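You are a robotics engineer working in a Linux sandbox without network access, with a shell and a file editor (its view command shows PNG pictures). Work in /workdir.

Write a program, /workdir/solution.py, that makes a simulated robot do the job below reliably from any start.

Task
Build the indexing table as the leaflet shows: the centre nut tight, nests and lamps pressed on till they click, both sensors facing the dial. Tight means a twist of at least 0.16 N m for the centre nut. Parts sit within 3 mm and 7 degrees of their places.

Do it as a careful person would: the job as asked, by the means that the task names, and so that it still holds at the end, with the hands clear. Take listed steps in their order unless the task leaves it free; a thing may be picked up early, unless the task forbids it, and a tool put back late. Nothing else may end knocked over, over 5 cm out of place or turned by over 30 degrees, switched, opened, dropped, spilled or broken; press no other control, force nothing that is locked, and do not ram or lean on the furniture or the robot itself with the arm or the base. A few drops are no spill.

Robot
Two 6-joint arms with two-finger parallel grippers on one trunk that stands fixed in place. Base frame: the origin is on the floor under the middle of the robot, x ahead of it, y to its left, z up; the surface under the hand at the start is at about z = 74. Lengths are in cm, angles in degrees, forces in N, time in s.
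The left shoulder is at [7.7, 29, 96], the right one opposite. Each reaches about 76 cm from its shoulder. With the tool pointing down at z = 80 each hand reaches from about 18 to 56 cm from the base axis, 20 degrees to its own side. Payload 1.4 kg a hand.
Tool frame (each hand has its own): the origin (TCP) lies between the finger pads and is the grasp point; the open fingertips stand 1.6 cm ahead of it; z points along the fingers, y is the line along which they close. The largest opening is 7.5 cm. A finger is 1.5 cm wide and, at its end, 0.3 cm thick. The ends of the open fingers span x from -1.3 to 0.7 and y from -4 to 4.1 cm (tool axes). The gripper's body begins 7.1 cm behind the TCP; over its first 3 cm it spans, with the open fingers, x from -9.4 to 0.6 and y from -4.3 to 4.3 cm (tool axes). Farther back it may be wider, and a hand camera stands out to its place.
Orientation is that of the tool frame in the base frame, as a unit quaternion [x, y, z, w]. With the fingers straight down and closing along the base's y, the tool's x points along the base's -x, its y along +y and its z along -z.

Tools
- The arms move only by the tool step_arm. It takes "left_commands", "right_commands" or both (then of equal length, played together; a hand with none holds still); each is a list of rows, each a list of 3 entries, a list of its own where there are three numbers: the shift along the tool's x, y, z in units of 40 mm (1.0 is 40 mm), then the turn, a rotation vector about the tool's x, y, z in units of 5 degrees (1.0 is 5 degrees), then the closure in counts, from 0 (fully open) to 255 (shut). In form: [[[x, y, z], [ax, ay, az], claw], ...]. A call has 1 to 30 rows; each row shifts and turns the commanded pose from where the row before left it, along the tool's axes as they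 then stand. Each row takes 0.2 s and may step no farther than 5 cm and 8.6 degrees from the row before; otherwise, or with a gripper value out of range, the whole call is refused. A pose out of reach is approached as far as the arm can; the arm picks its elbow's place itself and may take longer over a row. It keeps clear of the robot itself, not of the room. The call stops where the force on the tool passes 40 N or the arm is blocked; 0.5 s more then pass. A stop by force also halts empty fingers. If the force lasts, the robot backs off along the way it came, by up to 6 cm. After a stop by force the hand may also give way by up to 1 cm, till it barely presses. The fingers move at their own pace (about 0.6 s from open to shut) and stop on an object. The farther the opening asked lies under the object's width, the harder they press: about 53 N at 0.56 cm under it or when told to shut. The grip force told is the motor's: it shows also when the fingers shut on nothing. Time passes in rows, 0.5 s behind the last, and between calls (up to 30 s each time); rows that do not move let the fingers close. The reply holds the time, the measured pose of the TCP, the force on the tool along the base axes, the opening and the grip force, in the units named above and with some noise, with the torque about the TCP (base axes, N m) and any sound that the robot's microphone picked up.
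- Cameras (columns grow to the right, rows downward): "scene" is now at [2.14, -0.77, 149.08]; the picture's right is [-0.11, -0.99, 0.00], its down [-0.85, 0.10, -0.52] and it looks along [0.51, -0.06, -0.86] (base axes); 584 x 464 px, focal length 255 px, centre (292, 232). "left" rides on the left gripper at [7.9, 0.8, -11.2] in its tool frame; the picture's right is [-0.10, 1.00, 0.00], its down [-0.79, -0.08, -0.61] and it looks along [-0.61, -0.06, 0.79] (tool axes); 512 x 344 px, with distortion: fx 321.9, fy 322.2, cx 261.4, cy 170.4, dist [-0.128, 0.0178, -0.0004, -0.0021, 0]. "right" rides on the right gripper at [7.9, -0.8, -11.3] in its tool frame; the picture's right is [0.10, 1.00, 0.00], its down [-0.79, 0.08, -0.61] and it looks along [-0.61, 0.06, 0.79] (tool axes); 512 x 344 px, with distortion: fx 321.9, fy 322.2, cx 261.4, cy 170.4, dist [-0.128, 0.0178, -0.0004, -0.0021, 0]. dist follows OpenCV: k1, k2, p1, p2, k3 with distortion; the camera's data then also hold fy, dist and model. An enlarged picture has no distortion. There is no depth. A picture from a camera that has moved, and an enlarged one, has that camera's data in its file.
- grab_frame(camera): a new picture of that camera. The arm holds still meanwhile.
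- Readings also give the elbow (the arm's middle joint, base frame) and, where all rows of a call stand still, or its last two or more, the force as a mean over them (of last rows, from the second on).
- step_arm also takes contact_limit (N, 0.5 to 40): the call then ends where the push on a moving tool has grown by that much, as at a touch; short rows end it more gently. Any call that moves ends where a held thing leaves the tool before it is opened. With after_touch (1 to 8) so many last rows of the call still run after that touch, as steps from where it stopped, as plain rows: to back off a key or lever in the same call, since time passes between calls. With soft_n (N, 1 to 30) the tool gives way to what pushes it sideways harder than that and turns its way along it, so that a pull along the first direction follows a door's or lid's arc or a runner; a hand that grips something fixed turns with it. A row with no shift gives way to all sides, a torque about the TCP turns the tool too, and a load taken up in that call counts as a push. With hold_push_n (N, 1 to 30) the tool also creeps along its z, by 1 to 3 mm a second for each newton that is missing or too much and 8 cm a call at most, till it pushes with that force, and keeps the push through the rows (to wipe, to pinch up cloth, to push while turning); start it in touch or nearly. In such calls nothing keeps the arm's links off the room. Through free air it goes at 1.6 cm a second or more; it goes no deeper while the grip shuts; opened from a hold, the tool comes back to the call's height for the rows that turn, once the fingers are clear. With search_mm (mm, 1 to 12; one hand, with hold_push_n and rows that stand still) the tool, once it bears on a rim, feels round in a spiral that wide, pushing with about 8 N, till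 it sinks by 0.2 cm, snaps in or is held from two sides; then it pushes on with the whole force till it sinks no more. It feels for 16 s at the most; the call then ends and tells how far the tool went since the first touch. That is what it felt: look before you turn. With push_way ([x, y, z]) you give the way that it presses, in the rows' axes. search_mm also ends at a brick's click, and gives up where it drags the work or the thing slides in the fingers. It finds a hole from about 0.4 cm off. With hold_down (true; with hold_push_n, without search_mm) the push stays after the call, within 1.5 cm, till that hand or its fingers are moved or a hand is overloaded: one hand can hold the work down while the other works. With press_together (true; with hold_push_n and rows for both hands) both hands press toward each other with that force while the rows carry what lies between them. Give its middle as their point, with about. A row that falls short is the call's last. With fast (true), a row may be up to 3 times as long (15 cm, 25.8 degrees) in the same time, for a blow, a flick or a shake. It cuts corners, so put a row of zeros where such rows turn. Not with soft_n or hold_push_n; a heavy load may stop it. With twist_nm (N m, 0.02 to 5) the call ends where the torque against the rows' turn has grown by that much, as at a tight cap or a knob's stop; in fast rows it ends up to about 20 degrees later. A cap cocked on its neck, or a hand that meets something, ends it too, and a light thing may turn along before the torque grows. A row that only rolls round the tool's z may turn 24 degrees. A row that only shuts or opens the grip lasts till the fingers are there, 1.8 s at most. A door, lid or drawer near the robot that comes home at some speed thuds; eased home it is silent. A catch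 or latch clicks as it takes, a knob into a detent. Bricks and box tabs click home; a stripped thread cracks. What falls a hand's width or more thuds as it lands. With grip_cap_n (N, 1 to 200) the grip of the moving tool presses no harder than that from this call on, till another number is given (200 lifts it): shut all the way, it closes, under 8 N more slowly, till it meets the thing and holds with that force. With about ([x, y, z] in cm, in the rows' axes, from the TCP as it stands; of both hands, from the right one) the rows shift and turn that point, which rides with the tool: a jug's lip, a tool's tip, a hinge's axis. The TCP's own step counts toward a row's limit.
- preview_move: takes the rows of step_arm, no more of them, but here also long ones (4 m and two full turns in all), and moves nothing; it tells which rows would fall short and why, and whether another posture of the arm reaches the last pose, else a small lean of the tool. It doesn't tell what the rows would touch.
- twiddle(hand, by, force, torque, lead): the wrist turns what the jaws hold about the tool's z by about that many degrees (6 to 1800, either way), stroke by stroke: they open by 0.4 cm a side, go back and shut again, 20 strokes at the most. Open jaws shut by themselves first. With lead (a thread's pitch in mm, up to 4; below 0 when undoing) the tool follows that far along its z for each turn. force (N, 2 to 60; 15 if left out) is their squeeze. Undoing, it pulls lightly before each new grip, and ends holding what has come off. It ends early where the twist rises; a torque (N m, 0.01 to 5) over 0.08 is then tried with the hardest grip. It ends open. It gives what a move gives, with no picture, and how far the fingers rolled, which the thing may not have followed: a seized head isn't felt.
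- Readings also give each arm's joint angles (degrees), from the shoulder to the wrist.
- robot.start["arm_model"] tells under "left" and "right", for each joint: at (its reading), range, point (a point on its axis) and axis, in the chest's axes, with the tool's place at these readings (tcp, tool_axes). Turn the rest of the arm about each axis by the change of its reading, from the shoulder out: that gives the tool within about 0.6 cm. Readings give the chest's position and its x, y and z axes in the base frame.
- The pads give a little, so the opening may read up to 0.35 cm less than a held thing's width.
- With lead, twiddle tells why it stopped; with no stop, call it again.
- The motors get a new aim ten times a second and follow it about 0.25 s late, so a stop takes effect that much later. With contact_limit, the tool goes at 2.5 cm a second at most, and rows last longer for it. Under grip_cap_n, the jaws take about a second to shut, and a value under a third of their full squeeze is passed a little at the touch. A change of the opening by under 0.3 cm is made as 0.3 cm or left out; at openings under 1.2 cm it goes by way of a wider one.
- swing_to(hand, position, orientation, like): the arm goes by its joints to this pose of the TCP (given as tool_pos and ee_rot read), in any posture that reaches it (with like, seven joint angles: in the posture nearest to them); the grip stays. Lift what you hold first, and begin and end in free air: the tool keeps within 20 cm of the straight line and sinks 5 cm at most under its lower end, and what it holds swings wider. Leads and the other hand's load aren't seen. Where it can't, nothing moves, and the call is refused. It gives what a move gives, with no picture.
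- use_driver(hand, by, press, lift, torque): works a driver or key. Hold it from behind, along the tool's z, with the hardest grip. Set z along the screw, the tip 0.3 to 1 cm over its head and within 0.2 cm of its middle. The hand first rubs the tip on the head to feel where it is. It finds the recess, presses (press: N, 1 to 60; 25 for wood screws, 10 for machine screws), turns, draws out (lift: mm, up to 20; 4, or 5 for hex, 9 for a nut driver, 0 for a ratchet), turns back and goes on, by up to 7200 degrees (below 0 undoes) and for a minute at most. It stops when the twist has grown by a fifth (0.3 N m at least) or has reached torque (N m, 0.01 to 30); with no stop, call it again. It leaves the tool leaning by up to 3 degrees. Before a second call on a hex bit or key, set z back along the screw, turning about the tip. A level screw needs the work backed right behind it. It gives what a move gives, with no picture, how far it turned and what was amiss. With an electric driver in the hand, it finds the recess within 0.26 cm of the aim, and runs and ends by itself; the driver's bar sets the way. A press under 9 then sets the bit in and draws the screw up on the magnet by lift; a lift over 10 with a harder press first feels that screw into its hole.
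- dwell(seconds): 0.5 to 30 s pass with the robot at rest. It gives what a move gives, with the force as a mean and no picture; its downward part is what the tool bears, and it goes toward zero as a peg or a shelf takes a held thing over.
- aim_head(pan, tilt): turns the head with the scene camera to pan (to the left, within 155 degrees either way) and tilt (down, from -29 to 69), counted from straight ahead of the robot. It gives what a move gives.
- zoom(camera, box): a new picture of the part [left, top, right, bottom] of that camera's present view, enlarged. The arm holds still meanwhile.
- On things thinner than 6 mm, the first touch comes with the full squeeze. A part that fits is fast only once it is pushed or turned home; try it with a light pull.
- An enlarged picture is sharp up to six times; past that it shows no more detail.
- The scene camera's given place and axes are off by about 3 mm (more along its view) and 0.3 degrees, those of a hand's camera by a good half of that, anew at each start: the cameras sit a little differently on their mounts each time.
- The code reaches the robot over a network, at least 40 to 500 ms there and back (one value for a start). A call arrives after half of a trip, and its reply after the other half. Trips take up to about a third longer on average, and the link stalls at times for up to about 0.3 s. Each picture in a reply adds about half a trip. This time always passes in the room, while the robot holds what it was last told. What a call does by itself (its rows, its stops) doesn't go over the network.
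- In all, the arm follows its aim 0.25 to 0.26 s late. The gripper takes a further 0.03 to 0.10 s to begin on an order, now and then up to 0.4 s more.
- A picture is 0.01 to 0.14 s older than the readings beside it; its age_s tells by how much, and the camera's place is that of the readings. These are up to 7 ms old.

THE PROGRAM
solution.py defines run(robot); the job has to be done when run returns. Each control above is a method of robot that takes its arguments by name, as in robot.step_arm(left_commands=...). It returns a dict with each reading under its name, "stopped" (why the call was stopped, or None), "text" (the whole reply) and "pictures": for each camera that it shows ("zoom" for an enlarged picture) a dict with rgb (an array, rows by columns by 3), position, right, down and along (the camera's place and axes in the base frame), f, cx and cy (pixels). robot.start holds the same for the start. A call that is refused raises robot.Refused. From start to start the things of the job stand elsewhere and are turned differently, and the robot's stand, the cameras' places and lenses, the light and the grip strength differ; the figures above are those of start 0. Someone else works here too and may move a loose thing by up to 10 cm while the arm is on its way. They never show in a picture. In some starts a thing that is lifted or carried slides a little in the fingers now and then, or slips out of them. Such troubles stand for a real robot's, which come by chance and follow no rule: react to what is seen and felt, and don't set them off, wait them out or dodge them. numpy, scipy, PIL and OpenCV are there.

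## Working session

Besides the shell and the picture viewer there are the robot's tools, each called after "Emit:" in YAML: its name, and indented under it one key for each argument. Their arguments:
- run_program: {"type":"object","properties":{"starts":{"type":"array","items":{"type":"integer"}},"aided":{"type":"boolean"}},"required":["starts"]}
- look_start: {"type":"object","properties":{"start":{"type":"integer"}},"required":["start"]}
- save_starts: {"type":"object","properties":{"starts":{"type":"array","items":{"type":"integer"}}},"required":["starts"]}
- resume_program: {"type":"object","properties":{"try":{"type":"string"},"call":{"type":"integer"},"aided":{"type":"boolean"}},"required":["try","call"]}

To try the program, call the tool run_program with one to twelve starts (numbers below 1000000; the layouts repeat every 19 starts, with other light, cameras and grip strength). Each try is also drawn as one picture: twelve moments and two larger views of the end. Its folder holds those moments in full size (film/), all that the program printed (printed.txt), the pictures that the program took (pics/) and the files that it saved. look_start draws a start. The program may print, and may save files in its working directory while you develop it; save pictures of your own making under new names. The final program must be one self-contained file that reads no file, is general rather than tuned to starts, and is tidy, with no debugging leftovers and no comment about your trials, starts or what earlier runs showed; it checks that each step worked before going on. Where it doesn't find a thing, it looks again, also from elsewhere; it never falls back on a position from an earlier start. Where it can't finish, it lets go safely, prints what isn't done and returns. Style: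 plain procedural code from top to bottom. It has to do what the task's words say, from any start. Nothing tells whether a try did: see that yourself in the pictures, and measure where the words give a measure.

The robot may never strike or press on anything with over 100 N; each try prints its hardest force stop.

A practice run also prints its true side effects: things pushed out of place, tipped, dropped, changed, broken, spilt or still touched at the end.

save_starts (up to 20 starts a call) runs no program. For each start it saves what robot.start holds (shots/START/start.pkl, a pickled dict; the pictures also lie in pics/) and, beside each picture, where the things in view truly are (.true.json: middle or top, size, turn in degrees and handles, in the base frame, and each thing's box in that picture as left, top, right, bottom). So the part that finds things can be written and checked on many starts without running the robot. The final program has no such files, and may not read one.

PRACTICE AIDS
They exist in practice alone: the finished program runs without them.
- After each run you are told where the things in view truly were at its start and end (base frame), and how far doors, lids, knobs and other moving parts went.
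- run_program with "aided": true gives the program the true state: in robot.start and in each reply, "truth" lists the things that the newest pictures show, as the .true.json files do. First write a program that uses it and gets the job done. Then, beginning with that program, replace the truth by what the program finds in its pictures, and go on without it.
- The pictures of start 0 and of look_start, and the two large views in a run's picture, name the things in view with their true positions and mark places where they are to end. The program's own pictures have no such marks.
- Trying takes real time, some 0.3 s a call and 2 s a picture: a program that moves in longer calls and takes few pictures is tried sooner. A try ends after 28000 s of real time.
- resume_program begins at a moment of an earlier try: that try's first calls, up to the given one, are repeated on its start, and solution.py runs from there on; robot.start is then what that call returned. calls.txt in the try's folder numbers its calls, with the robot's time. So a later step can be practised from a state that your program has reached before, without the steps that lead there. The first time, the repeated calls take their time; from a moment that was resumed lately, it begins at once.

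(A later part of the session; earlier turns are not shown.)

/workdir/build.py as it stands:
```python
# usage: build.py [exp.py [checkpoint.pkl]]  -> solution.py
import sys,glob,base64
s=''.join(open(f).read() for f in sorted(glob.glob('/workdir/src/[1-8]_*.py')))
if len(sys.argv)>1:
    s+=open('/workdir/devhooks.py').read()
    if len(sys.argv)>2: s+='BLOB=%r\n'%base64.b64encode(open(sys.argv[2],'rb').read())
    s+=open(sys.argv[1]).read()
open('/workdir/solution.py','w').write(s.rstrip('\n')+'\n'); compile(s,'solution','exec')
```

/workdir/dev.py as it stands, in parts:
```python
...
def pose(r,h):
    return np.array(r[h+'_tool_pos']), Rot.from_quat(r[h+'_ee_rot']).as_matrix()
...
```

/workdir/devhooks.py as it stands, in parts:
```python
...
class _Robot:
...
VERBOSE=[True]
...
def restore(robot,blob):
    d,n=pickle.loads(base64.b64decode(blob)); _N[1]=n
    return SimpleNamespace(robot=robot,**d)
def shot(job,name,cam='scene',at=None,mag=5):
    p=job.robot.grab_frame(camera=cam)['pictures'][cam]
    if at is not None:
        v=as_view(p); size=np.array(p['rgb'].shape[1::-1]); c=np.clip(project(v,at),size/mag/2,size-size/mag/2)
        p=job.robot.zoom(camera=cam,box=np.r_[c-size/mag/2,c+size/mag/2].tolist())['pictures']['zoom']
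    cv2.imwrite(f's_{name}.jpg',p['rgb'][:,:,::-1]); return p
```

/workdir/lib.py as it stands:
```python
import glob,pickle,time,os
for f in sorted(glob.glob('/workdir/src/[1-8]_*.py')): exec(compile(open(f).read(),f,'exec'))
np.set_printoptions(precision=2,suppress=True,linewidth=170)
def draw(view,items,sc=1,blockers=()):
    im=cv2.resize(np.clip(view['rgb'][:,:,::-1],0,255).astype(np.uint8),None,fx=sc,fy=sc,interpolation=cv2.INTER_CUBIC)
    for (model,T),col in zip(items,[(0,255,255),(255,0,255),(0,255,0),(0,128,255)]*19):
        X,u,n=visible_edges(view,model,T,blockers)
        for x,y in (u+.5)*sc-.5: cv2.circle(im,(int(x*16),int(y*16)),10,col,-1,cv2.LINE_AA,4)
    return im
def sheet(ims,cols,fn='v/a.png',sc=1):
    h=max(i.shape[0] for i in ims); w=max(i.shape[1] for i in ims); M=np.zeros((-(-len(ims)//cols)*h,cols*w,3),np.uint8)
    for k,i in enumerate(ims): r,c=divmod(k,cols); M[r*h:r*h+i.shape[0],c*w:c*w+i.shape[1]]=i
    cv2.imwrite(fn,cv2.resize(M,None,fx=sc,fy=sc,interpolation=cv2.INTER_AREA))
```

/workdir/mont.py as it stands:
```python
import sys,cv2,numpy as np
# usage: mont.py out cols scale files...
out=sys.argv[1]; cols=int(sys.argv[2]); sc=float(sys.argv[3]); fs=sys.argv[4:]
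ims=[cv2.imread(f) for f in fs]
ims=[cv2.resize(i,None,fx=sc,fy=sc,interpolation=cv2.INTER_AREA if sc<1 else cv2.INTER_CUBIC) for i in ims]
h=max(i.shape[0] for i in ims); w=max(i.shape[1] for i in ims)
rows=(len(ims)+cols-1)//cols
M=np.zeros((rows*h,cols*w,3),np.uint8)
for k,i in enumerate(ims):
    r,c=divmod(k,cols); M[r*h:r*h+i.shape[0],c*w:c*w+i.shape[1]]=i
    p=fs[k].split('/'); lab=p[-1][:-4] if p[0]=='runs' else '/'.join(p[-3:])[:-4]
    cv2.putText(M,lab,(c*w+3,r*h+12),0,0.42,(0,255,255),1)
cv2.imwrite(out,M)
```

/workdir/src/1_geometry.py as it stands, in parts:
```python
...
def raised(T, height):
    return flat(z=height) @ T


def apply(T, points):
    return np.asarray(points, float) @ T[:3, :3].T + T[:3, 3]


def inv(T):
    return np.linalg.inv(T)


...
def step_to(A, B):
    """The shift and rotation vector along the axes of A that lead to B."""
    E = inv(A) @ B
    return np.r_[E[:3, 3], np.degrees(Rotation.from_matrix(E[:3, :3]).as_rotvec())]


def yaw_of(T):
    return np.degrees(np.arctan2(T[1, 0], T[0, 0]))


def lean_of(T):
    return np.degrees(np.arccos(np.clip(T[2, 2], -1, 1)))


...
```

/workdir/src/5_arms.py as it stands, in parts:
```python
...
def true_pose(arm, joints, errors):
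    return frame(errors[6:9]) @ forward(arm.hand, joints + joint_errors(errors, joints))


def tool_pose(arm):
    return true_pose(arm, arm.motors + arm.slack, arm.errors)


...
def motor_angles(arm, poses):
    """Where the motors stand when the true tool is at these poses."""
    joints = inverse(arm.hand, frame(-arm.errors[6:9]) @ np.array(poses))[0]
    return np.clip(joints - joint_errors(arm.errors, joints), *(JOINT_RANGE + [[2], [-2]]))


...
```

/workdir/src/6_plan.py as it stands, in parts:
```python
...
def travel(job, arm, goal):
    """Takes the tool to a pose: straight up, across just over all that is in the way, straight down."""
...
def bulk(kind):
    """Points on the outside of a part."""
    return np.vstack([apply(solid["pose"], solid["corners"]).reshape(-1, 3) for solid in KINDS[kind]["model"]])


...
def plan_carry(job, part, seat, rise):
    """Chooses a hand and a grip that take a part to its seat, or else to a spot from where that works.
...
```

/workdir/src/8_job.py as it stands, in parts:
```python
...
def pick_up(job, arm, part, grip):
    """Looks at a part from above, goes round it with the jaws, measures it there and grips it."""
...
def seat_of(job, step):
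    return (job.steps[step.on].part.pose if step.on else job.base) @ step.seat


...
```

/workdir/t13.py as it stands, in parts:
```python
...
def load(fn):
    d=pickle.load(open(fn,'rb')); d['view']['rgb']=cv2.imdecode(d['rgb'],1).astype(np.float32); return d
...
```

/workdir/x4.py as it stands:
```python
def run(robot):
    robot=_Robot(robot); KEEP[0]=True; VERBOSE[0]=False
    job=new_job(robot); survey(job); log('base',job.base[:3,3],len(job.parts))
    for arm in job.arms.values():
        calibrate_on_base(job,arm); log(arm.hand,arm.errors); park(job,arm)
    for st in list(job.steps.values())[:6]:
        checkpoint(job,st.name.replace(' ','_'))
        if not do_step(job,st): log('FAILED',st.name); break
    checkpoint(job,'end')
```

View /workdir/v/a.png

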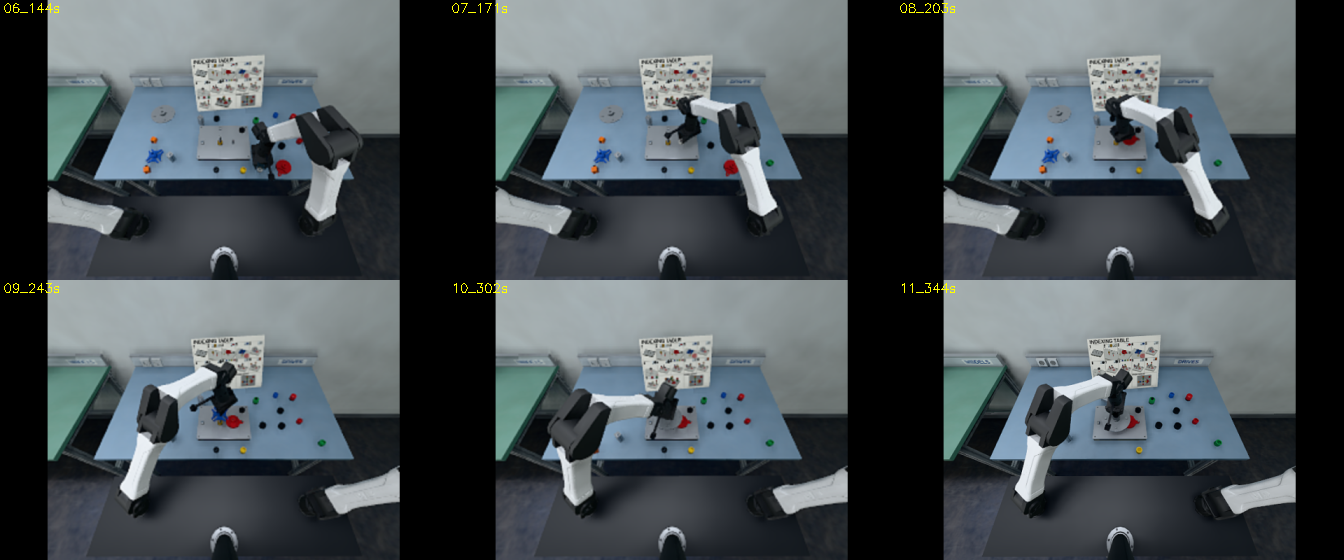

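```bash
cd /workdir && tail -5 runs/016_start7/calls.txt | cut -c1-300; tail -4 runs/016_start7/log.txt | cut -c1-300; grep -n "STEP dial" -A12 runs/016_start0/log.txt | cut -c1-120; python3 mont.py v/a.png 3 0.8 runs/016_start0/film/09* runs/016_start0/film/10* runs/016_start7/film/11*
```

```text
143 282.5 s step_arm
144 285.8 s step_arm
145 286.0 s zoom
146 288.0 s step_arm
147 292.4 s step_arm
[145 286]    fit 53 dial share 0.86 n 428 [-0.02  0.07  0.05  0.11  0.04 -0.02]
[145 286]    fit 54 dial share 0.86 n 428 [-0.    0.    0.    0.03  0.01  0.  ]
[145 286]   look dial 0.873 0.857 [63.49 37.71 73.85]
[145 286]   grip miss [ 0.06 -0.09 -0.06] droop [ 0.05  0.03  0.8  -0.75  0.14 -0.02]
128:[141 273] STEP dial left tilt 40.0 cost 1.683 
129-[143 277]    fit 55 dial share 0.85 n 354 [ 0.46 -0.19 -0.61  0.39  0.21 -0.06]
130-[143 277]    fit 56 dial share 0.85 n 355 [ 0.01 -0.02 -0.    0.22  0.09  0.25]
131-[143 277]   look dial 0.858 0.848 [68.67 39.18 73.41]
132-[147 285]    fit 57 dial share 0.80 n 451 [-0.3   0.1   0.06  0.09 -0.11  0.04]
133-[147 285]    fit 58 dial share 0.80 n 451 [ 0.   -0.    0.    0.01 -0.03  0.01]
134-[147 285]   look dial 0.824 0.803 [68.69 39.14 73.47]
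135-[147 285]   grip miss [0.01 0.04 0.02] droop [-0.01  0.75 -1.19  0.49 -0.05  0.16]
136-[151 295]    fit 59 dial share 0.83 n 435 [-0.    0.02  0.01  0.05 -0.45 -0.22]
137-[151 295]   hold step [-0.    0.02  0.01  0.05 -0.45 -0.22] 0.834
138-[151 295]    fit 60 dial share 0.83 n 435 [ 0.    0.03  0.01  0.04 -0.55 -0.21]
139-[151 295]   loose step [ 0.    0.03  0.01  0.04 -0.55 -0.21] 0.832
140-[152 295]    fit 61 model share 0.90 n 41 [ 0.07  0.05  0.   -0.08  0.06  0.07]
```

View /workdir/v/a.png

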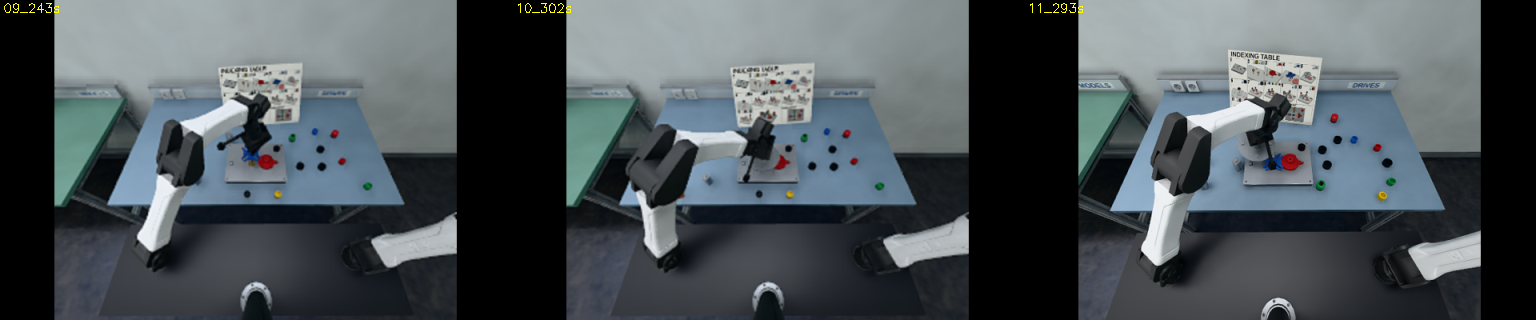

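```bash
cd /workdir && cat > t14.py <<'E'
from lib import *
import sys
def log(*a): pass
for s in (7,0):
    d,n=pickle.load(open(f'runs/016_start{s}/ck_dial.pkl','rb')); job=SimpleNamespace(**d)
    st=job.steps['dial']; part=next(p for p in job.parts if p.kind=='dial')
    plan=plan_carry(job,part,seat_of(job,st),st.rise); arm=job.arms[plan.hand]
    arm.motors=arm.aim=motor_angles(arm,part.pose@plan.grip); arm.load=part; arm.hold=inv(plan.grip); part.pose=None; arm.gap=4; arm.asked_gap=0
    print([ (p.kind,p.pose[:2,3]) for p in job.parts if p.kind=='post'])
    def play(job,arm,aims):
        for a in aims:
            T=true_pose(arm,a,arm.errors)@arm.hold; print(a,T[:3,3],'lean %.1f'%lean_of(T),'low %.1f'%apply(T,bulk('dial'))[:,2].min())
    travel(job,arm,raised(seat_of(job,st)@plan.turn,st.rise+1.5)@inv(arm.hold))
E
python3 t14.py
```

```text
[('post', array([36.19, 30.75])), ('post', array([44.99, 17.8 ]))]Traceback (most recent call last):
  File "/workdir/t14.py", line 13, in <module>
    travel(job,arm,raised(seat_of(job,st)@plan.turn,st.rise+1.5)@inv(arm.hold))
    ~~~~~~^^^^^^^^^^^^^^^^^^^^^^^^^^^^^^^^^^^^^^^^^^^^^^^^^^^^^^^^^^^^^^^^^^^^^
  File "/workdir/src/6_plan.py", line 63, in travel
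    return follow(job, arm, path, 4.0 if arm.load is None else 3.0)
  File "/workdir/src/5_arms.py", line 167, in follow
    return play(job, arm, paced(arm, aims, pace))
  File "/workdir/src/5_arms.py", line 122, in play
    reply = take_readings(job, job.robot.step_arm(**{arm.hand + "_commands": rows[first:first + 30]}, **options))
                               ^^^^^^^^^
AttributeError: 'types.SimpleNamespace' object has no attribute 'robot'
```

```bash
cd /workdir && sed -i 's/^import sys/import sys,lib/; s/^    travel(job/    lib.play=play; travel(job/' t14.py && python3 t14.py
```

```text
[('post', array([36.19, 30.75])), ('post', array([44.99, 17.8 ]))]
[ 8.41 67.85 46.5  35.87 10.93 16.33] [64.41 37.46 75.42] lean 1.1 low 75.3
[ 7.71 65.97 45.82 38.12 10.35 15.41] [64.45 36.84 77.36] lean 1.2 low 77.2
[ 4.77 64.74 47.99 38.28  8.19 11.11] [63.83 34.04 77.27] lean 0.4 low 77.2
[ 1.73 63.4  50.03 38.37  6.    6.56] [63.23 31.19 77.4 ] lean 1.6 low 77.2
[-1.29 61.74 51.72 39.16  3.83  2.07] [62.48 28.44 77.95] lean 2.7 low 77.6
[-4.31 59.95 53.25 40.2   1.65 -2.44] [61.62 25.77 78.69] lean 3.5 low 78.2
[-7.33 58.15 54.77 41.26 -0.53 -6.95] [60.64 23.18 79.45] lean 4.1 low 78.9
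[-10.44  56.32  56.37  42.32  -2.77 -11.59] [59.52 20.61 80.2 ] lean 4.6 low 79.6
[-13.61  54.44  57.99  43.41  -5.05 -16.32] [58.28 18.11 80.98] lean 4.8 low 80.4
[-16.36  52.61  58.35  45.12  -7.03 -20.43] [57.36 15.96 82.32] lean 4.5 low 81.7
[-19.29  50.97  60.63  45.06  -9.14 -24.8 ] [56.11 13.81 82.63] lean 4.2 low 82.1
[-22.49  49.1   62.32  46.75 -11.44 -29.57] [54.32 11.73 83.3 ] lean 4.4 low 82.7
[-24.14  47.55  59.49  50.76 -12.63 -32.03] [53.86 10.51 85.83] lean 3.5 low 85.4
[-26.28  46.04  59.74  52.99 -14.17 -35.23] [52.56  9.27 86.86] lean 3.4 low 86.4
[-29.94  44.11  63.08  52.27 -16.81 -40.69] [50.81  7.04 86.94] lean 2.3 low 86.6
[-33.71  42.16  66.61  51.68 -19.52 -46.31] [48.83  4.99 86.92] lean 1.2 low 86.8
[-37.6   40.2   70.31  50.96 -22.32 -52.11] [46.73  3.07 86.86] lean 1.1 low 86.7
[-39.59  39.2   72.15  50.66 -23.76 -55.09] [45.64  2.16 86.86] lean 1.8 low 86.6
[('post', array([37.17, 27.12])), ('post', array([61.35, 13.74]))]
[ 8.02 71.05 44.25 23.48  2.56  4.98] [69.41 39.01 75.42] lean 1.0 low 75.3
[ 7.27 68.85 44.77 24.54  2.26  4.65] [69.58 38.24 77.23] lean 1.6 low 77.0
[ 4.6  67.   48.49 22.83  1.3   3.51] [69.34 35.39 77.19] lean 1.4 low 77.0
[ 1.99 64.5  51.61 22.31  0.46  2.49] [68.95 32.63 77.97] lean 1.3 low 77.8
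[-0.62 61.94 54.71 21.87 -0.38  1.46] [68.4  29.9  78.79] lean 1.2 low 78.6
[-2.91 59.11 56.79 23.17 -1.12  0.56] [67.57 27.58 80.13] lean 0.6 low 80.0
[-3.94 56.83 55.24 26.76 -1.45  0.16] [67.39 26.53 82.74] lean 0.9 low 82.6
[-5.47 54.65 56.09 27.9  -1.95 -0.44] [66.89 25.01 84.2 ] lean 1.1 low 84.1
[-8.25 52.34 60.46 25.97 -2.84 -1.53] [65.8  22.33 84.15] lean 1.0 low 84.0
[-11.06  50.04  64.72  24.12  -3.75  -2.64] [64.54 19.71 84.13] lean 0.9 low 84.0
[-13.91  47.73  68.97  22.29  -4.66  -3.75] [63.11 17.19 84.11] lean 0.9 low 84.0
[-16.78  45.4   73.21  20.49  -5.59  -4.88] [61.52 14.77 84.09] lean 0.9 low 84.0
[-19.69  43.02  77.43  18.77  -6.52  -6.02] [59.75 12.47 84.1 ] lean 0.9 low 84.0
[-22.59  40.3   81.15  17.89  -7.46  -7.17] [57.85 10.33 84.53] lean 1.0 low 84.4
[-25.13  37.21  83.32  19.53  -8.28  -8.16] [55.84  8.71 85.69] lean 0.4 low 85.6
[-27.67  34.14  85.41  19.98  -9.09  -9.16] [54.23  7.   87.08] lean 1.1 low 86.9
[-30.74  31.47  89.78  18.41 -10.08 -10.37] [51.92  5.25 87.06] lean 1.2 low 86.9
[-33.87  28.75  94.16  16.88 -11.09 -11.59] [49.49  3.67 87.03] lean 1.3 low 86.9
[-37.    26.22  98.84  14.87 -12.1  -12.83] [46.99  2.3  86.71] lean 1.4 low 86.5
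[-38.62  24.8  101.04  14.16 -12.62 -13.46] [45.68  1.68 86.7 ] lean 1.5 low 86.5
```

```bash
cd /workdir && grep "fit .* model\|STEP" runs/016_start0/log.txt | tail -n +11 | cut -c1-60; python3 mont.py v/a.png 4 0.6 runs/016_start0/f/0{21,50,53,55,61,62}.jpg runs/016_start7/f/0{52,54}.jpg
```

```text
[38 56] STEP tall bush left tilt 15.0 cost 1.422 
[55 90]    fit 21 model share 0.87 n 342 [ 0.04  0.11 -0.04 
[67 120]    fit 22 model share 0.87 n 468 [-0.05 -0.09  0.02
[68 120] STEP short bush right tilt -0.0 cost 0.6 
[86 158]    fit 34 model share 0.87 n 254 [-0.23  0.1  -0.03
[95 178]    fit 35 model share 0.88 n 369 [-0.03  0.04  0.02
[96 178] STEP crank right tilt -0.0 cost 0.617 
[107 199]    fit 43 model share 0.91 n 184 [-0.09  0.04  0.0
[116 219]    fit 44 model share 0.89 n 475 [-0.06  0.05  0.0
[117 219] STEP star wheel left tilt 15.0 cost 0.822 
[129 246]    fit 52 model share 0.61 n 380 [-0.01 -0.06 -0. 
[140 273]    fit 53 model share 0.83 n 829 [-0.03 -0.1   0.0
[141 273] STEP dial left tilt 40.0 cost 1.683 
[152 295]    fit 61 model share 0.90 n 41 [ 0.07  0.05  0.  
[160 312]    fit 62 model share 0.81 n 432 [-0.12  0.05 -0.0
[161 312] STEP centre nut left tilt 20.0 cost 0.395 
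[172 330]    fit 70 model share 0.78 n 566 [-0.04  0.07  0.1
```

View /workdir/v/a.png

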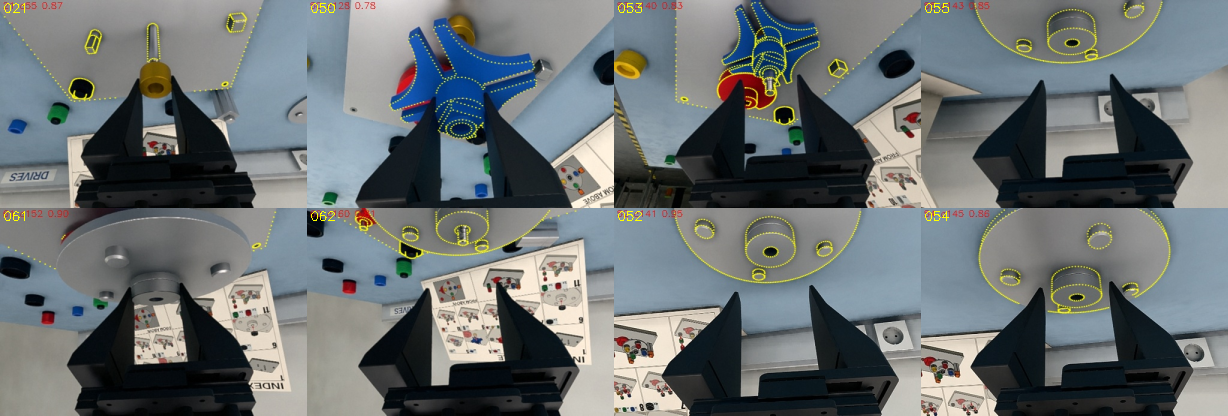

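```bash
cd /workdir && cat > x6.py <<'E'
def run(robot):
    robot=_Robot(robot); VERBOSE[0]=True
    job=restore(robot,BLOB); st=job.steps['dial']; part=next(p for p in job.parts if p.kind==st.kind)
    plan=plan_carry(job,part,seat_of(job,st),st.rise); arm=job.arms[plan.hand]
    global play
    p0=play
    def play(job,arm,aims,**o):
        if len(aims)>13:
            for i in range(0,len(aims),3):
                r=p0(job,arm,aims[i:i+3],**o); log('aim',arm.aim,'lag',arm.aim-arm.motors,'tool',tool_pose(arm)[:3,3]); shot(job,'%03d'%_N[1],'scene',(58,15,80),2.5)
            return r
        return p0(job,arm,aims,**o)
    log(part.pose[:3,3],yaw_of(part.pose)); pick_up(job,arm,part,plan.grip); log('hold',step_to(inv(plan.grip),arm.hold))
    g=raised(seat_of(job,st)@plan.turn,st.rise+1.5)@inv(arm.hold); log('goal',g[:3,3],motor_angles(arm,g))
    travel(job,arm,g)
E
python3 build.py x6.py runs/016_start0/ck_dial.pkl
```

```text
(no output)
```

Emit:
resume_program:
  try: "016_start0"
  call: 141

```text
start 0: the program ran to its end; ended at 303 s after 45 calls; force stops 0; side effects: index dial is still touched; picture: runs/017_start0/film.png
truly, at the start (base frame, cm): short bush middle [31.6, -18.4, 74.6], turned 41.0 degrees; tall bush middle [51.5, 18.7, 74.9], turned -76.0 degrees; drive crank middle [32.2, -30.2, 75.4], turned 146.0 degrees; star wheel middle [39.4, 37.1, 75.8], turned 179.0 degrees; dial plate middle [69.6, 38.9, 75.1], turned -157.0 degrees; red workpiece middle [48.1, -42.7, 75.2], turned -153.0 degrees; yellow workpiece middle [30.9, -9.7, 75.2], turned 45.0 degrees; green workpiece middle [34.9, -50.9, 75.2], turned 61.0 degrees; blue workpiece middle [67.4, -32.7, 75.2], turned -131.0 degrees; sensor post middle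 [37.6, 27.2, 77.6], turned 137.0 degrees; light sensor middle [48.7, 39.6, 75.4], turned -104.0 degrees; sensor post middle [61.8, 13.7, 77.6], turned -41.0 degrees; light sensor middle [31.7, 38.9, 75.4], turned 109.0 degrees; centre nut middle [31.3, 3.8, 74.8], turned 169.0 degrees; dial nest middle [45.3, -32.2, 74.9], turned 119.0 degrees; dial nest middle [45.7, -21.7, 74.9], turned 49.0 degrees
truly, at the end (base frame, cm): short bush middle [46.0, -5.0, 77.2], turned -18.0 degrees; tall bush middle [46.0, 2.0, 77.5], turned -76.0 degrees; drive crank middle [46.0, -6.0, 79.2], turned -90.0 degrees; star wheel middle [46.0, 2.0, 80.2], turned 91.0 degrees; dial plate middle [45.3, 2.5, 85.4], turned -179.0 degrees; red workpiece middle [48.1, -42.7, 75.2], turned -153.0 degrees; yellow workpiece middle [30.9, -9.7, 75.2], turned 45.0 degrees; green workpiece middle [34.9, -50.9, 75.2], turned 61.0 degrees; blue workpiece middle [67.4, -32.7, 75.2], turned -131.0 degrees; sensor post middle [37.6, 27.2, 77.6], turned 137.0 degrees; light sensor middle [48.7, 39.6, 75.4], turned -104.0 degrees; sensor post middle [65.0, 8.7, 75.4], turned 53.0 degrees; light sensor middle [31.7, 38.9, 75.4], turned 109.0 degrees; centre nut middle [31.3, 3.8, 74.8], turned 169.0 degrees; dial nest middle [45.3, -32.2, 74.9], turned 119.0 degrees; dial nest middle [45.7, -21.7, 74.9], turned 49.0 degrees
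```

```bash
cd /workdir && grep "aim\|hold\|goal" runs/017_start0/log.txt | cut -c1-200; python3 mont.py v/a.png 4 0.55 $(ls runs/017_start0/s_*.jpg | tail -8)
```

```text
[142 274] aim [-29.4   50.22  54.74  56.44   5.48  22.95] lag [ 0.22  1.04 -0.68 -0.08 -0.21 -0.17] tool [49.97  4.81 88.62]
[145 276] aim [-20.09  55.01  53.68  47.12   4.71  18.47] lag [ 0.14  1.68 -2.92  1.14 -0.34 -0.32] tool [56.29 11.29 85.17]
[148 278] aim [-9.05 59.84 46.17 43.18  3.79 13.15] lag [ 0.14  1.21 -1.65  0.09 -0.2  -0.26] tool [62.79 20.72 85.35]
[151 279] aim [ 1.47 64.52 39.4  38.97  2.93  8.08] lag [ 0.21  0.91 -1.29  0.59  0.   -0.42] tool [67.21 31.37 85.34]
[154 281] aim [ 8.33 68.52 41.46 29.62  2.36  4.78] lag [-0.05  1.55 -1.54  0.61  0.07 -0.42] tool [68.34 39.24 82.14]
[157 282] aim [ 8.33 69.72 43.45 26.42  2.36  4.78] lag [-0.13  1.83 -1.81  0.57 -0.01 -0.45] tool [68.27 39.31 80.36]
[165 293] hold [-0.01  0.    0.07  0.02  0.06  0.18]
[165 293] goal [45.04  2.18 88.43] [-38.32  26.17 100.65  14.58 -12.39 -13.18]
[166 294] aim [ 4.27 66.9  49.79 22.65  0.67  3.49] lag [-0.2  -1.09 -2.26  0.09  0.3  -0.1 ] tool [66.7  35.46 76.69]
[169 295] aim [-3.22 59.07 57.68 23.3  -1.65  0.52] lag [-0.02 -1.24 -2.34 -1.04 -0.36 -0.19] tool [64.57 27.58 79.42]
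[172 297] aim [-8.68 52.24 61.37 26.08 -3.34 -1.66] lag [-0.02 -1.8  -1.13 -1.89 -0.2  -0.05] tool [63.09 22.44 83.52]
[175 299] aim [-17.37  45.37  73.98  20.62  -6.03  -5.12] lag [-0.08 -1.96 -1.32 -2.16 -0.56 -0.45] tool [58.54 15.14 83.28]
[178 300] aim [-25.42  37.51  82.83  19.81  -8.53  -8.32] lag [-0.18 -1.55 -1.36 -1.09 -0.66 -0.13] tool [54.03  9.27 85.94]
[181 302] aim [-33.76  29.6   93.48  17.42 -11.11 -11.64] lag [-0.19 -1.36 -1.13 -2.1  -0.73 -0.13] tool [47.65  4.86 87.1 ]
[184 303] aim [-38.58  25.7  100.33  14.64 -12.61 -13.56] lag [-0.15 -1.76 -0.25 -1.94 -0.15  0.01] tool [44.34  2.72 87.06]
```

View /workdir/v/a.png

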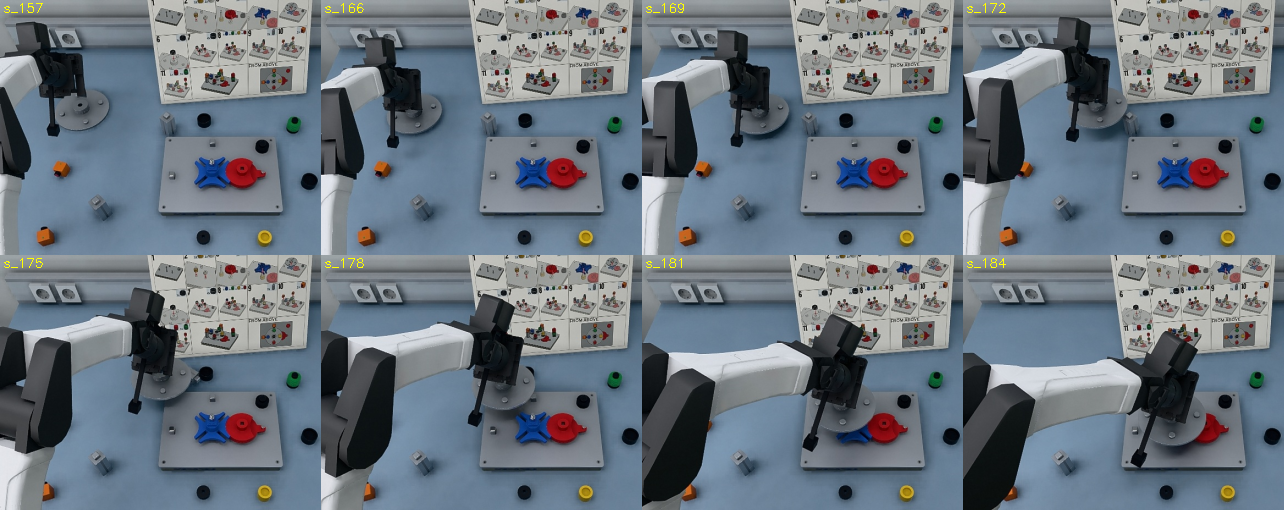

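```bash
cd /workdir && wc -l src/*.py devhooks.py x4.py lib.py build.py && cat src/1_geometry.py src/2_shapes.py
```

```text
   83 src/1_geometry.py
  142 src/2_shapes.py
  257 src/3_vision.py
  129 src/4_survey.py
  289 src/5_arms.py
  160 src/6_plan.py
   27 src/7_steps.py
  266 src/8_job.py
   52 devhooks.py
    9 x4.py
   13 lib.py
    8 build.py
 1435 total
"""Builds the indexing table of the leaflet with two arms and three cameras.

The head camera finds the base plate and the loose parts. Each arm is calibrated against the
base plate with its own camera. Every part is then measured on the bench, in the fingers and on
its seat by fitting a model of its edges to the hand camera's pictures.

Lengths are in cm and angles in degrees. A pose is a 4 x 4 matrix in the base frame.
"""
from contextlib import suppress
from types import SimpleNamespace

import cv2
import numpy as np
from scipy.ndimage import maximum_filter1d
from scipy.optimize import least_squares
from scipy.spatial import ConvexHull
from scipy.spatial.transform import Rotation

cv2.setNumThreads(1)


# ---------------------------------------------------------------- geometry

def rot(axis, degrees):
    """Rotation about x, y or z; a list of angles gives a stack of matrices."""
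    angle = np.radians(np.asarray(degrees, float))
    i, j = {"x": (1, 2), "y": (2, 0), "z": (0, 1)}[axis]
    R = np.tile(np.eye(3), angle.shape + (1, 1))
    R[..., i, i] = R[..., j, j] = np.cos(angle)
    R[..., j, i] = np.sin(angle)
    R[..., i, j] = -np.sin(angle)
    return R


def frame(place=(0, 0, 0), R=np.eye(3)):
    T = np.tile(np.eye(4), np.broadcast_shapes(np.shape(place)[:-1], R.shape[:-2]) + (1, 1))
    T[..., :3, :3] = R
    T[..., :3, 3] = place
    return T


def flat(x=0, y=0, z=0, yaw=0):
    return frame((x, y, z), rot("z", yaw))


def raised(T, height):
    return flat(z=height) @ T


def apply(T, points):
    return np.asarray(points, float) @ T[:3, :3].T + T[:3, 3]


def inv(T):
    return np.linalg.inv(T)


def nudged(T, step):
    """The pose after a shift and a rotation vector along its own axes."""
    return T @ frame(step[:3], Rotation.from_rotvec(np.radians(step[3:])).as_matrix())


def step_to(A, B):
    """The shift and rotation vector along the axes of A that lead to B."""
    E = inv(A) @ B
    return np.r_[E[:3, 3], np.degrees(Rotation.from_matrix(E[:3, :3]).as_rotvec())]


def yaw_of(T):
    return np.degrees(np.arctan2(T[1, 0], T[0, 0]))


def lean_of(T):
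    return np.degrees(np.arccos(np.clip(T[2, 2], -1, 1)))


def wrapped(angle, period=360):
    return (angle + period / 2) % period - period / 2


def norm(vector):
    return np.linalg.norm(vector, axis=-1)


# ---------------------------------------------------------------- shapes of the things

BENCH_Z = 74.0
PLATE_HEIGHT = 2.6
PLATE_Z = BENCH_Z + PLATE_HEIGHT


def arc(centre, radius, start, end, count):
    angle = np.radians(np.linspace(start, end, count))
    return np.add(centre, radius * np.c_[np.cos(angle), np.sin(angle)])


def rectangle(width, depth):
    return np.array([[1, -1], [1, 1], [-1, 1], [-1, -1]]) * [width / 2, depth / 2]


def prism(outline, z0, z1, colour, pose=np.eye(4), lines="tfs", bevels=(0, 0), slop=0, convex=True):
    """A prism with bevels at its foot and top, whose edges are sharp to within slop.

    lines tells which edges show: those of its top (T: only in outline), its foot and its sides.
    """
    side = np.roll(outline, -1, 0) - outline
    normal = side[:, ::-1] * [1, -1] / norm(side)[:, None]
    counts = np.clip(np.round(norm(side) / 0.23), 1, 30).astype(int)
    owner = np.repeat(np.arange(len(outline)), counts)
    share = np.concatenate([(np.arange(n) + 0.5) / n for n in counts])
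    planes = np.r_[np.c_[normal, np.zeros(len(normal)), -(normal * outline).sum(1)],
                   [[0, 0, 1, -z1], [0, 0, -1, z0]]]
    corners = np.array([np.c_[outline, np.full(len(outline), z)] for z in (z0, z1)])
    return dict(outline=outline, normal=normal, corners=corners, z=(z0, z1), colour=colour, pose=pose,
                points=outline[owner] + side[owner] * share[:, None], outward=normal[owner], lines=lines,
                bevels=bevels, slop=slop, planes=planes if convex and z1 > z0 else None)


def cylinder(diameter, z0, z1, colour, pose=np.eye(4), lines="tfs", bevels=(0, 0), slop=0):
    sides = int(np.clip(12 * diameter + 6.5, 16, 72))
    outline = arc((0, 0), diameter / 2 / np.cos(np.pi / sides), 0, 360, sides + 1)[:-1]
    return dict(prism(outline, z0, z1, colour, pose, lines, bevels, slop), radius=diameter / 2)


def block(width, z0, z1, colour, pose=np.eye(4), lines="tfs", bevels=(0, 0), corner=0):
    outline = rectangle(width, width)
    if corner:
        cut = [outline + (np.roll(outline, way, 0) - outline) * corner / width for way in (1, -1)]
        outline = np.stack(cut, 1).reshape(-1, 2)
    return prism(outline, z0, z1, colour, pose, lines, bevels)


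def hole(diameter, z, pose=np.eye(4), slop=0):
    return cylinder(diameter, z, z, None, pose, "t", slop=slop)


def placed(model, T):
    return [dict(solid, pose=T @ solid["pose"]) for solid in model]


def cut_angle(radius, other, apart=7.0):
    """Half the angle of the arc that another circle cuts from a circle."""
    return np.degrees(np.arccos((apart ** 2 + radius ** 2 - other ** 2) / (2 * apart * radius)))


def base_model():
    middle, lamp = flat(1.5, -2), flat(8.5, -12.5)
    model = [prism(rectangle(21.4, 28.4), -0.6, 0, "grey", middle, "t", (0, 0.03)),
             prism(rectangle(20.8, 27.8), -PLATE_HEIGHT, -0.6, None, middle, "")]
    model += [hole(0.9, 0, middle @ flat(x, y), 0.03) for x, y in rectangle(19, 26)]
    model += [cylinder(1.2, 0, 6.5, None, bevels=(0, 0.12)), cylinder(0.75, 6.5, 7.7, None, lines="ts", slop=0.04),
              cylinder(1.2, 0, 1.2, None, flat(0, -7)), block(0.85, 1.2, 3.3, None, flat(0, -7), "ts", (0, 0.1)),
              block(1.4, 0, 1.5, None, flat(9.6, 0), bevels=(0, 0.15)),
              block(1.4, 0, 1.5, None, flat(0, 9.6), bevels=(0, 0.15)),
              cylinder(3.4, 0, 1.4, "black", lamp, "Tfs"), cylinder(1.75, 1.4, 2.1, "black", lamp, "Ts", (0, 0.12))]
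    return model


def crank_model():
    bite, rim = cut_angle(5.07, 3.78), cut_angle(3.78, 5.07)
    disc = np.r_[arc((0, 0), 3.78, rim, 360 - rim, 48)[:-1], arc((7, 0), 5.07, 180 + bite, 180 - bite, 14)[:-1]]
    return [cylinder(7.56, 0, 0.6, "red", lines="f"), cylinder(1.58, 0, 0.6, "red", flat(4.95, 0)),
            prism(rectangle(2, 1.58), 0, 0.6, "red", flat(3.95, 0), ""),
            prism(disc, 0.6, 1.38, "red", lines="t", convex=False), cylinder(0.72, 0.6, 1.42, None, flat(4.95, 0)),
            cylinder(2.56, 1.38, 2.8, "red"), block(0.88, 2.8, 2.8, None, lines="t")]


def star_model():
    bite = cut_angle(3.87, 4.95)
    slot = np.array([[4.93, -0.43], [1.72, -0.43], [1.72, 0.43], [4.93, 0.43]]) @ rot("z", 45)[:2, :2].T
    quarter = np.r_[arc((7, 0), 3.87, 180 + bite, 180 - bite, 14), slot]
    outline = np.vstack([quarter @ rot("z", turn)[:2, :2].T for turn in (0, 90, 180, 270)])
    return [prism(outline, 0, 0.8, "blue", lines="t", convex=False), cylinder(3.18, 0.8, 2.6, "blue"),
            block(2.18, 2.6, 3.3, "blue"), cylinder(1.8, 3.3, 3.6, "blue", lines="ts"), hole(1.24, 3.6, slop=0.03)]


def dial_model():
    pegs = [cylinder(1.34, 0.6, 1.2, "grey", flat(yaw=turn) @ flat(5.35), bevels=(0, 0.05)) for turn in range(0, 360, 90)]
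    return [cylinder(14.8, 0, 0.6, "grey"), *pegs, cylinder(4.16, 0.6, 2.2, "grey"), hole(1.22, 2.2)]


def post_model():
    return [block(2.8, 0, 6.2, None, corner=0.1), block(2.8, 6.2, 6.2, "grey", lines=""),
            block(1.38, 6.2, 7.2, None, bevels=(0, 0.17))]


def sensor_model():
    lens = frame((0, 0, 1.8), rot("y", 90))
    return [block(2.6, 0, 2.7, "orange", bevels=(0.03, 0.03), corner=0.11), cylinder(1.38, 1.3, 2.2, "black", lens)]


def lamp_model(colour):
    foot = cylinder(3.3, 0, 1.0, "black", bevels=(0.06, 0), slop=0.01)
    if colour == "red":
        return [foot, cylinder(3.42, 1.0, 3.8, colour, lines="Ts", bevels=(0, 0.47), slop=0.03)]
    return [foot, cylinder(3.38, 1.0, 3.25, colour, lines="ts", slop=0.03),
            cylinder(1.75, 3.25, 4.0, "black", bevels=(0, 0.12))]


def ring_model(diameter, height, bore, colour, bevels, slop):
    return [cylinder(diameter, 0, height, colour, bevels=bevels), hole(bore, height, slop=slop)]


BASE = base_model()

# turn: the angle after which the part looks the same again (0: it is round)
# width: across the part where it is gripped; tips: height of the fingertips over its foot
# flats: the angle between the ways in which the jaws can take it (0: any way)
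KINDS = {
    "dial": dict(model=dial_model(), turn=90, width=4.16, tips=0.95, flats=0),
    "crank": dict(model=crank_model(), turn=360, width=2.56, tips=1.65, flats=0),
    "star wheel": dict(model=star_model(), turn=90, width=3.18, tips=1.15, flats=0),
    "post": dict(model=post_model(), turn=90, width=2.8, tips=4.3, flats=90),
    "sensor": dict(model=sensor_model(), turn=360, width=2.6, tips=0.8, flats=180),
    "green lamp": dict(model=lamp_model("green"), turn=0, width=3.35, tips=1.3, flats=0),
    "red lamp": dict(model=lamp_model("red"), turn=0, width=3.35, tips=1.2, flats=0),
    "nest": dict(model=[cylinder(3.8, 0, 1.9, "black", lines="Tfs", bevels=(0.05, 0.02))],
                 turn=0, width=3.8, tips=0.45, flats=0),
    "nut": dict(model=ring_model(3.0, 1.6, 0.88, "black", (0.05, 0.05), 0.05), turn=0, width=3.0, tips=0.4, flats=0),
    **{shade + " workpiece": dict(model=ring_model(3.0, 2.4, 2.0, shade, (0.09, 0.04), 0),
                                  turn=0, width=3.0, tips=1.3, flats=0) for shade in ("blue", "green", "yellow", "red")},
    "tall bush": dict(model=ring_model(2.8, 1.8, 1.35, "yellow", (0.03, 0.05), 0.06), turn=0, width=2.8, tips=0.45, flats=0),
    "short bush": dict(model=ring_model(2.8, 1.2, 1.3, "white", (0.03, 0.03), 0.06), turn=0, width=2.8, tips=0.3, flats=0),
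}
```

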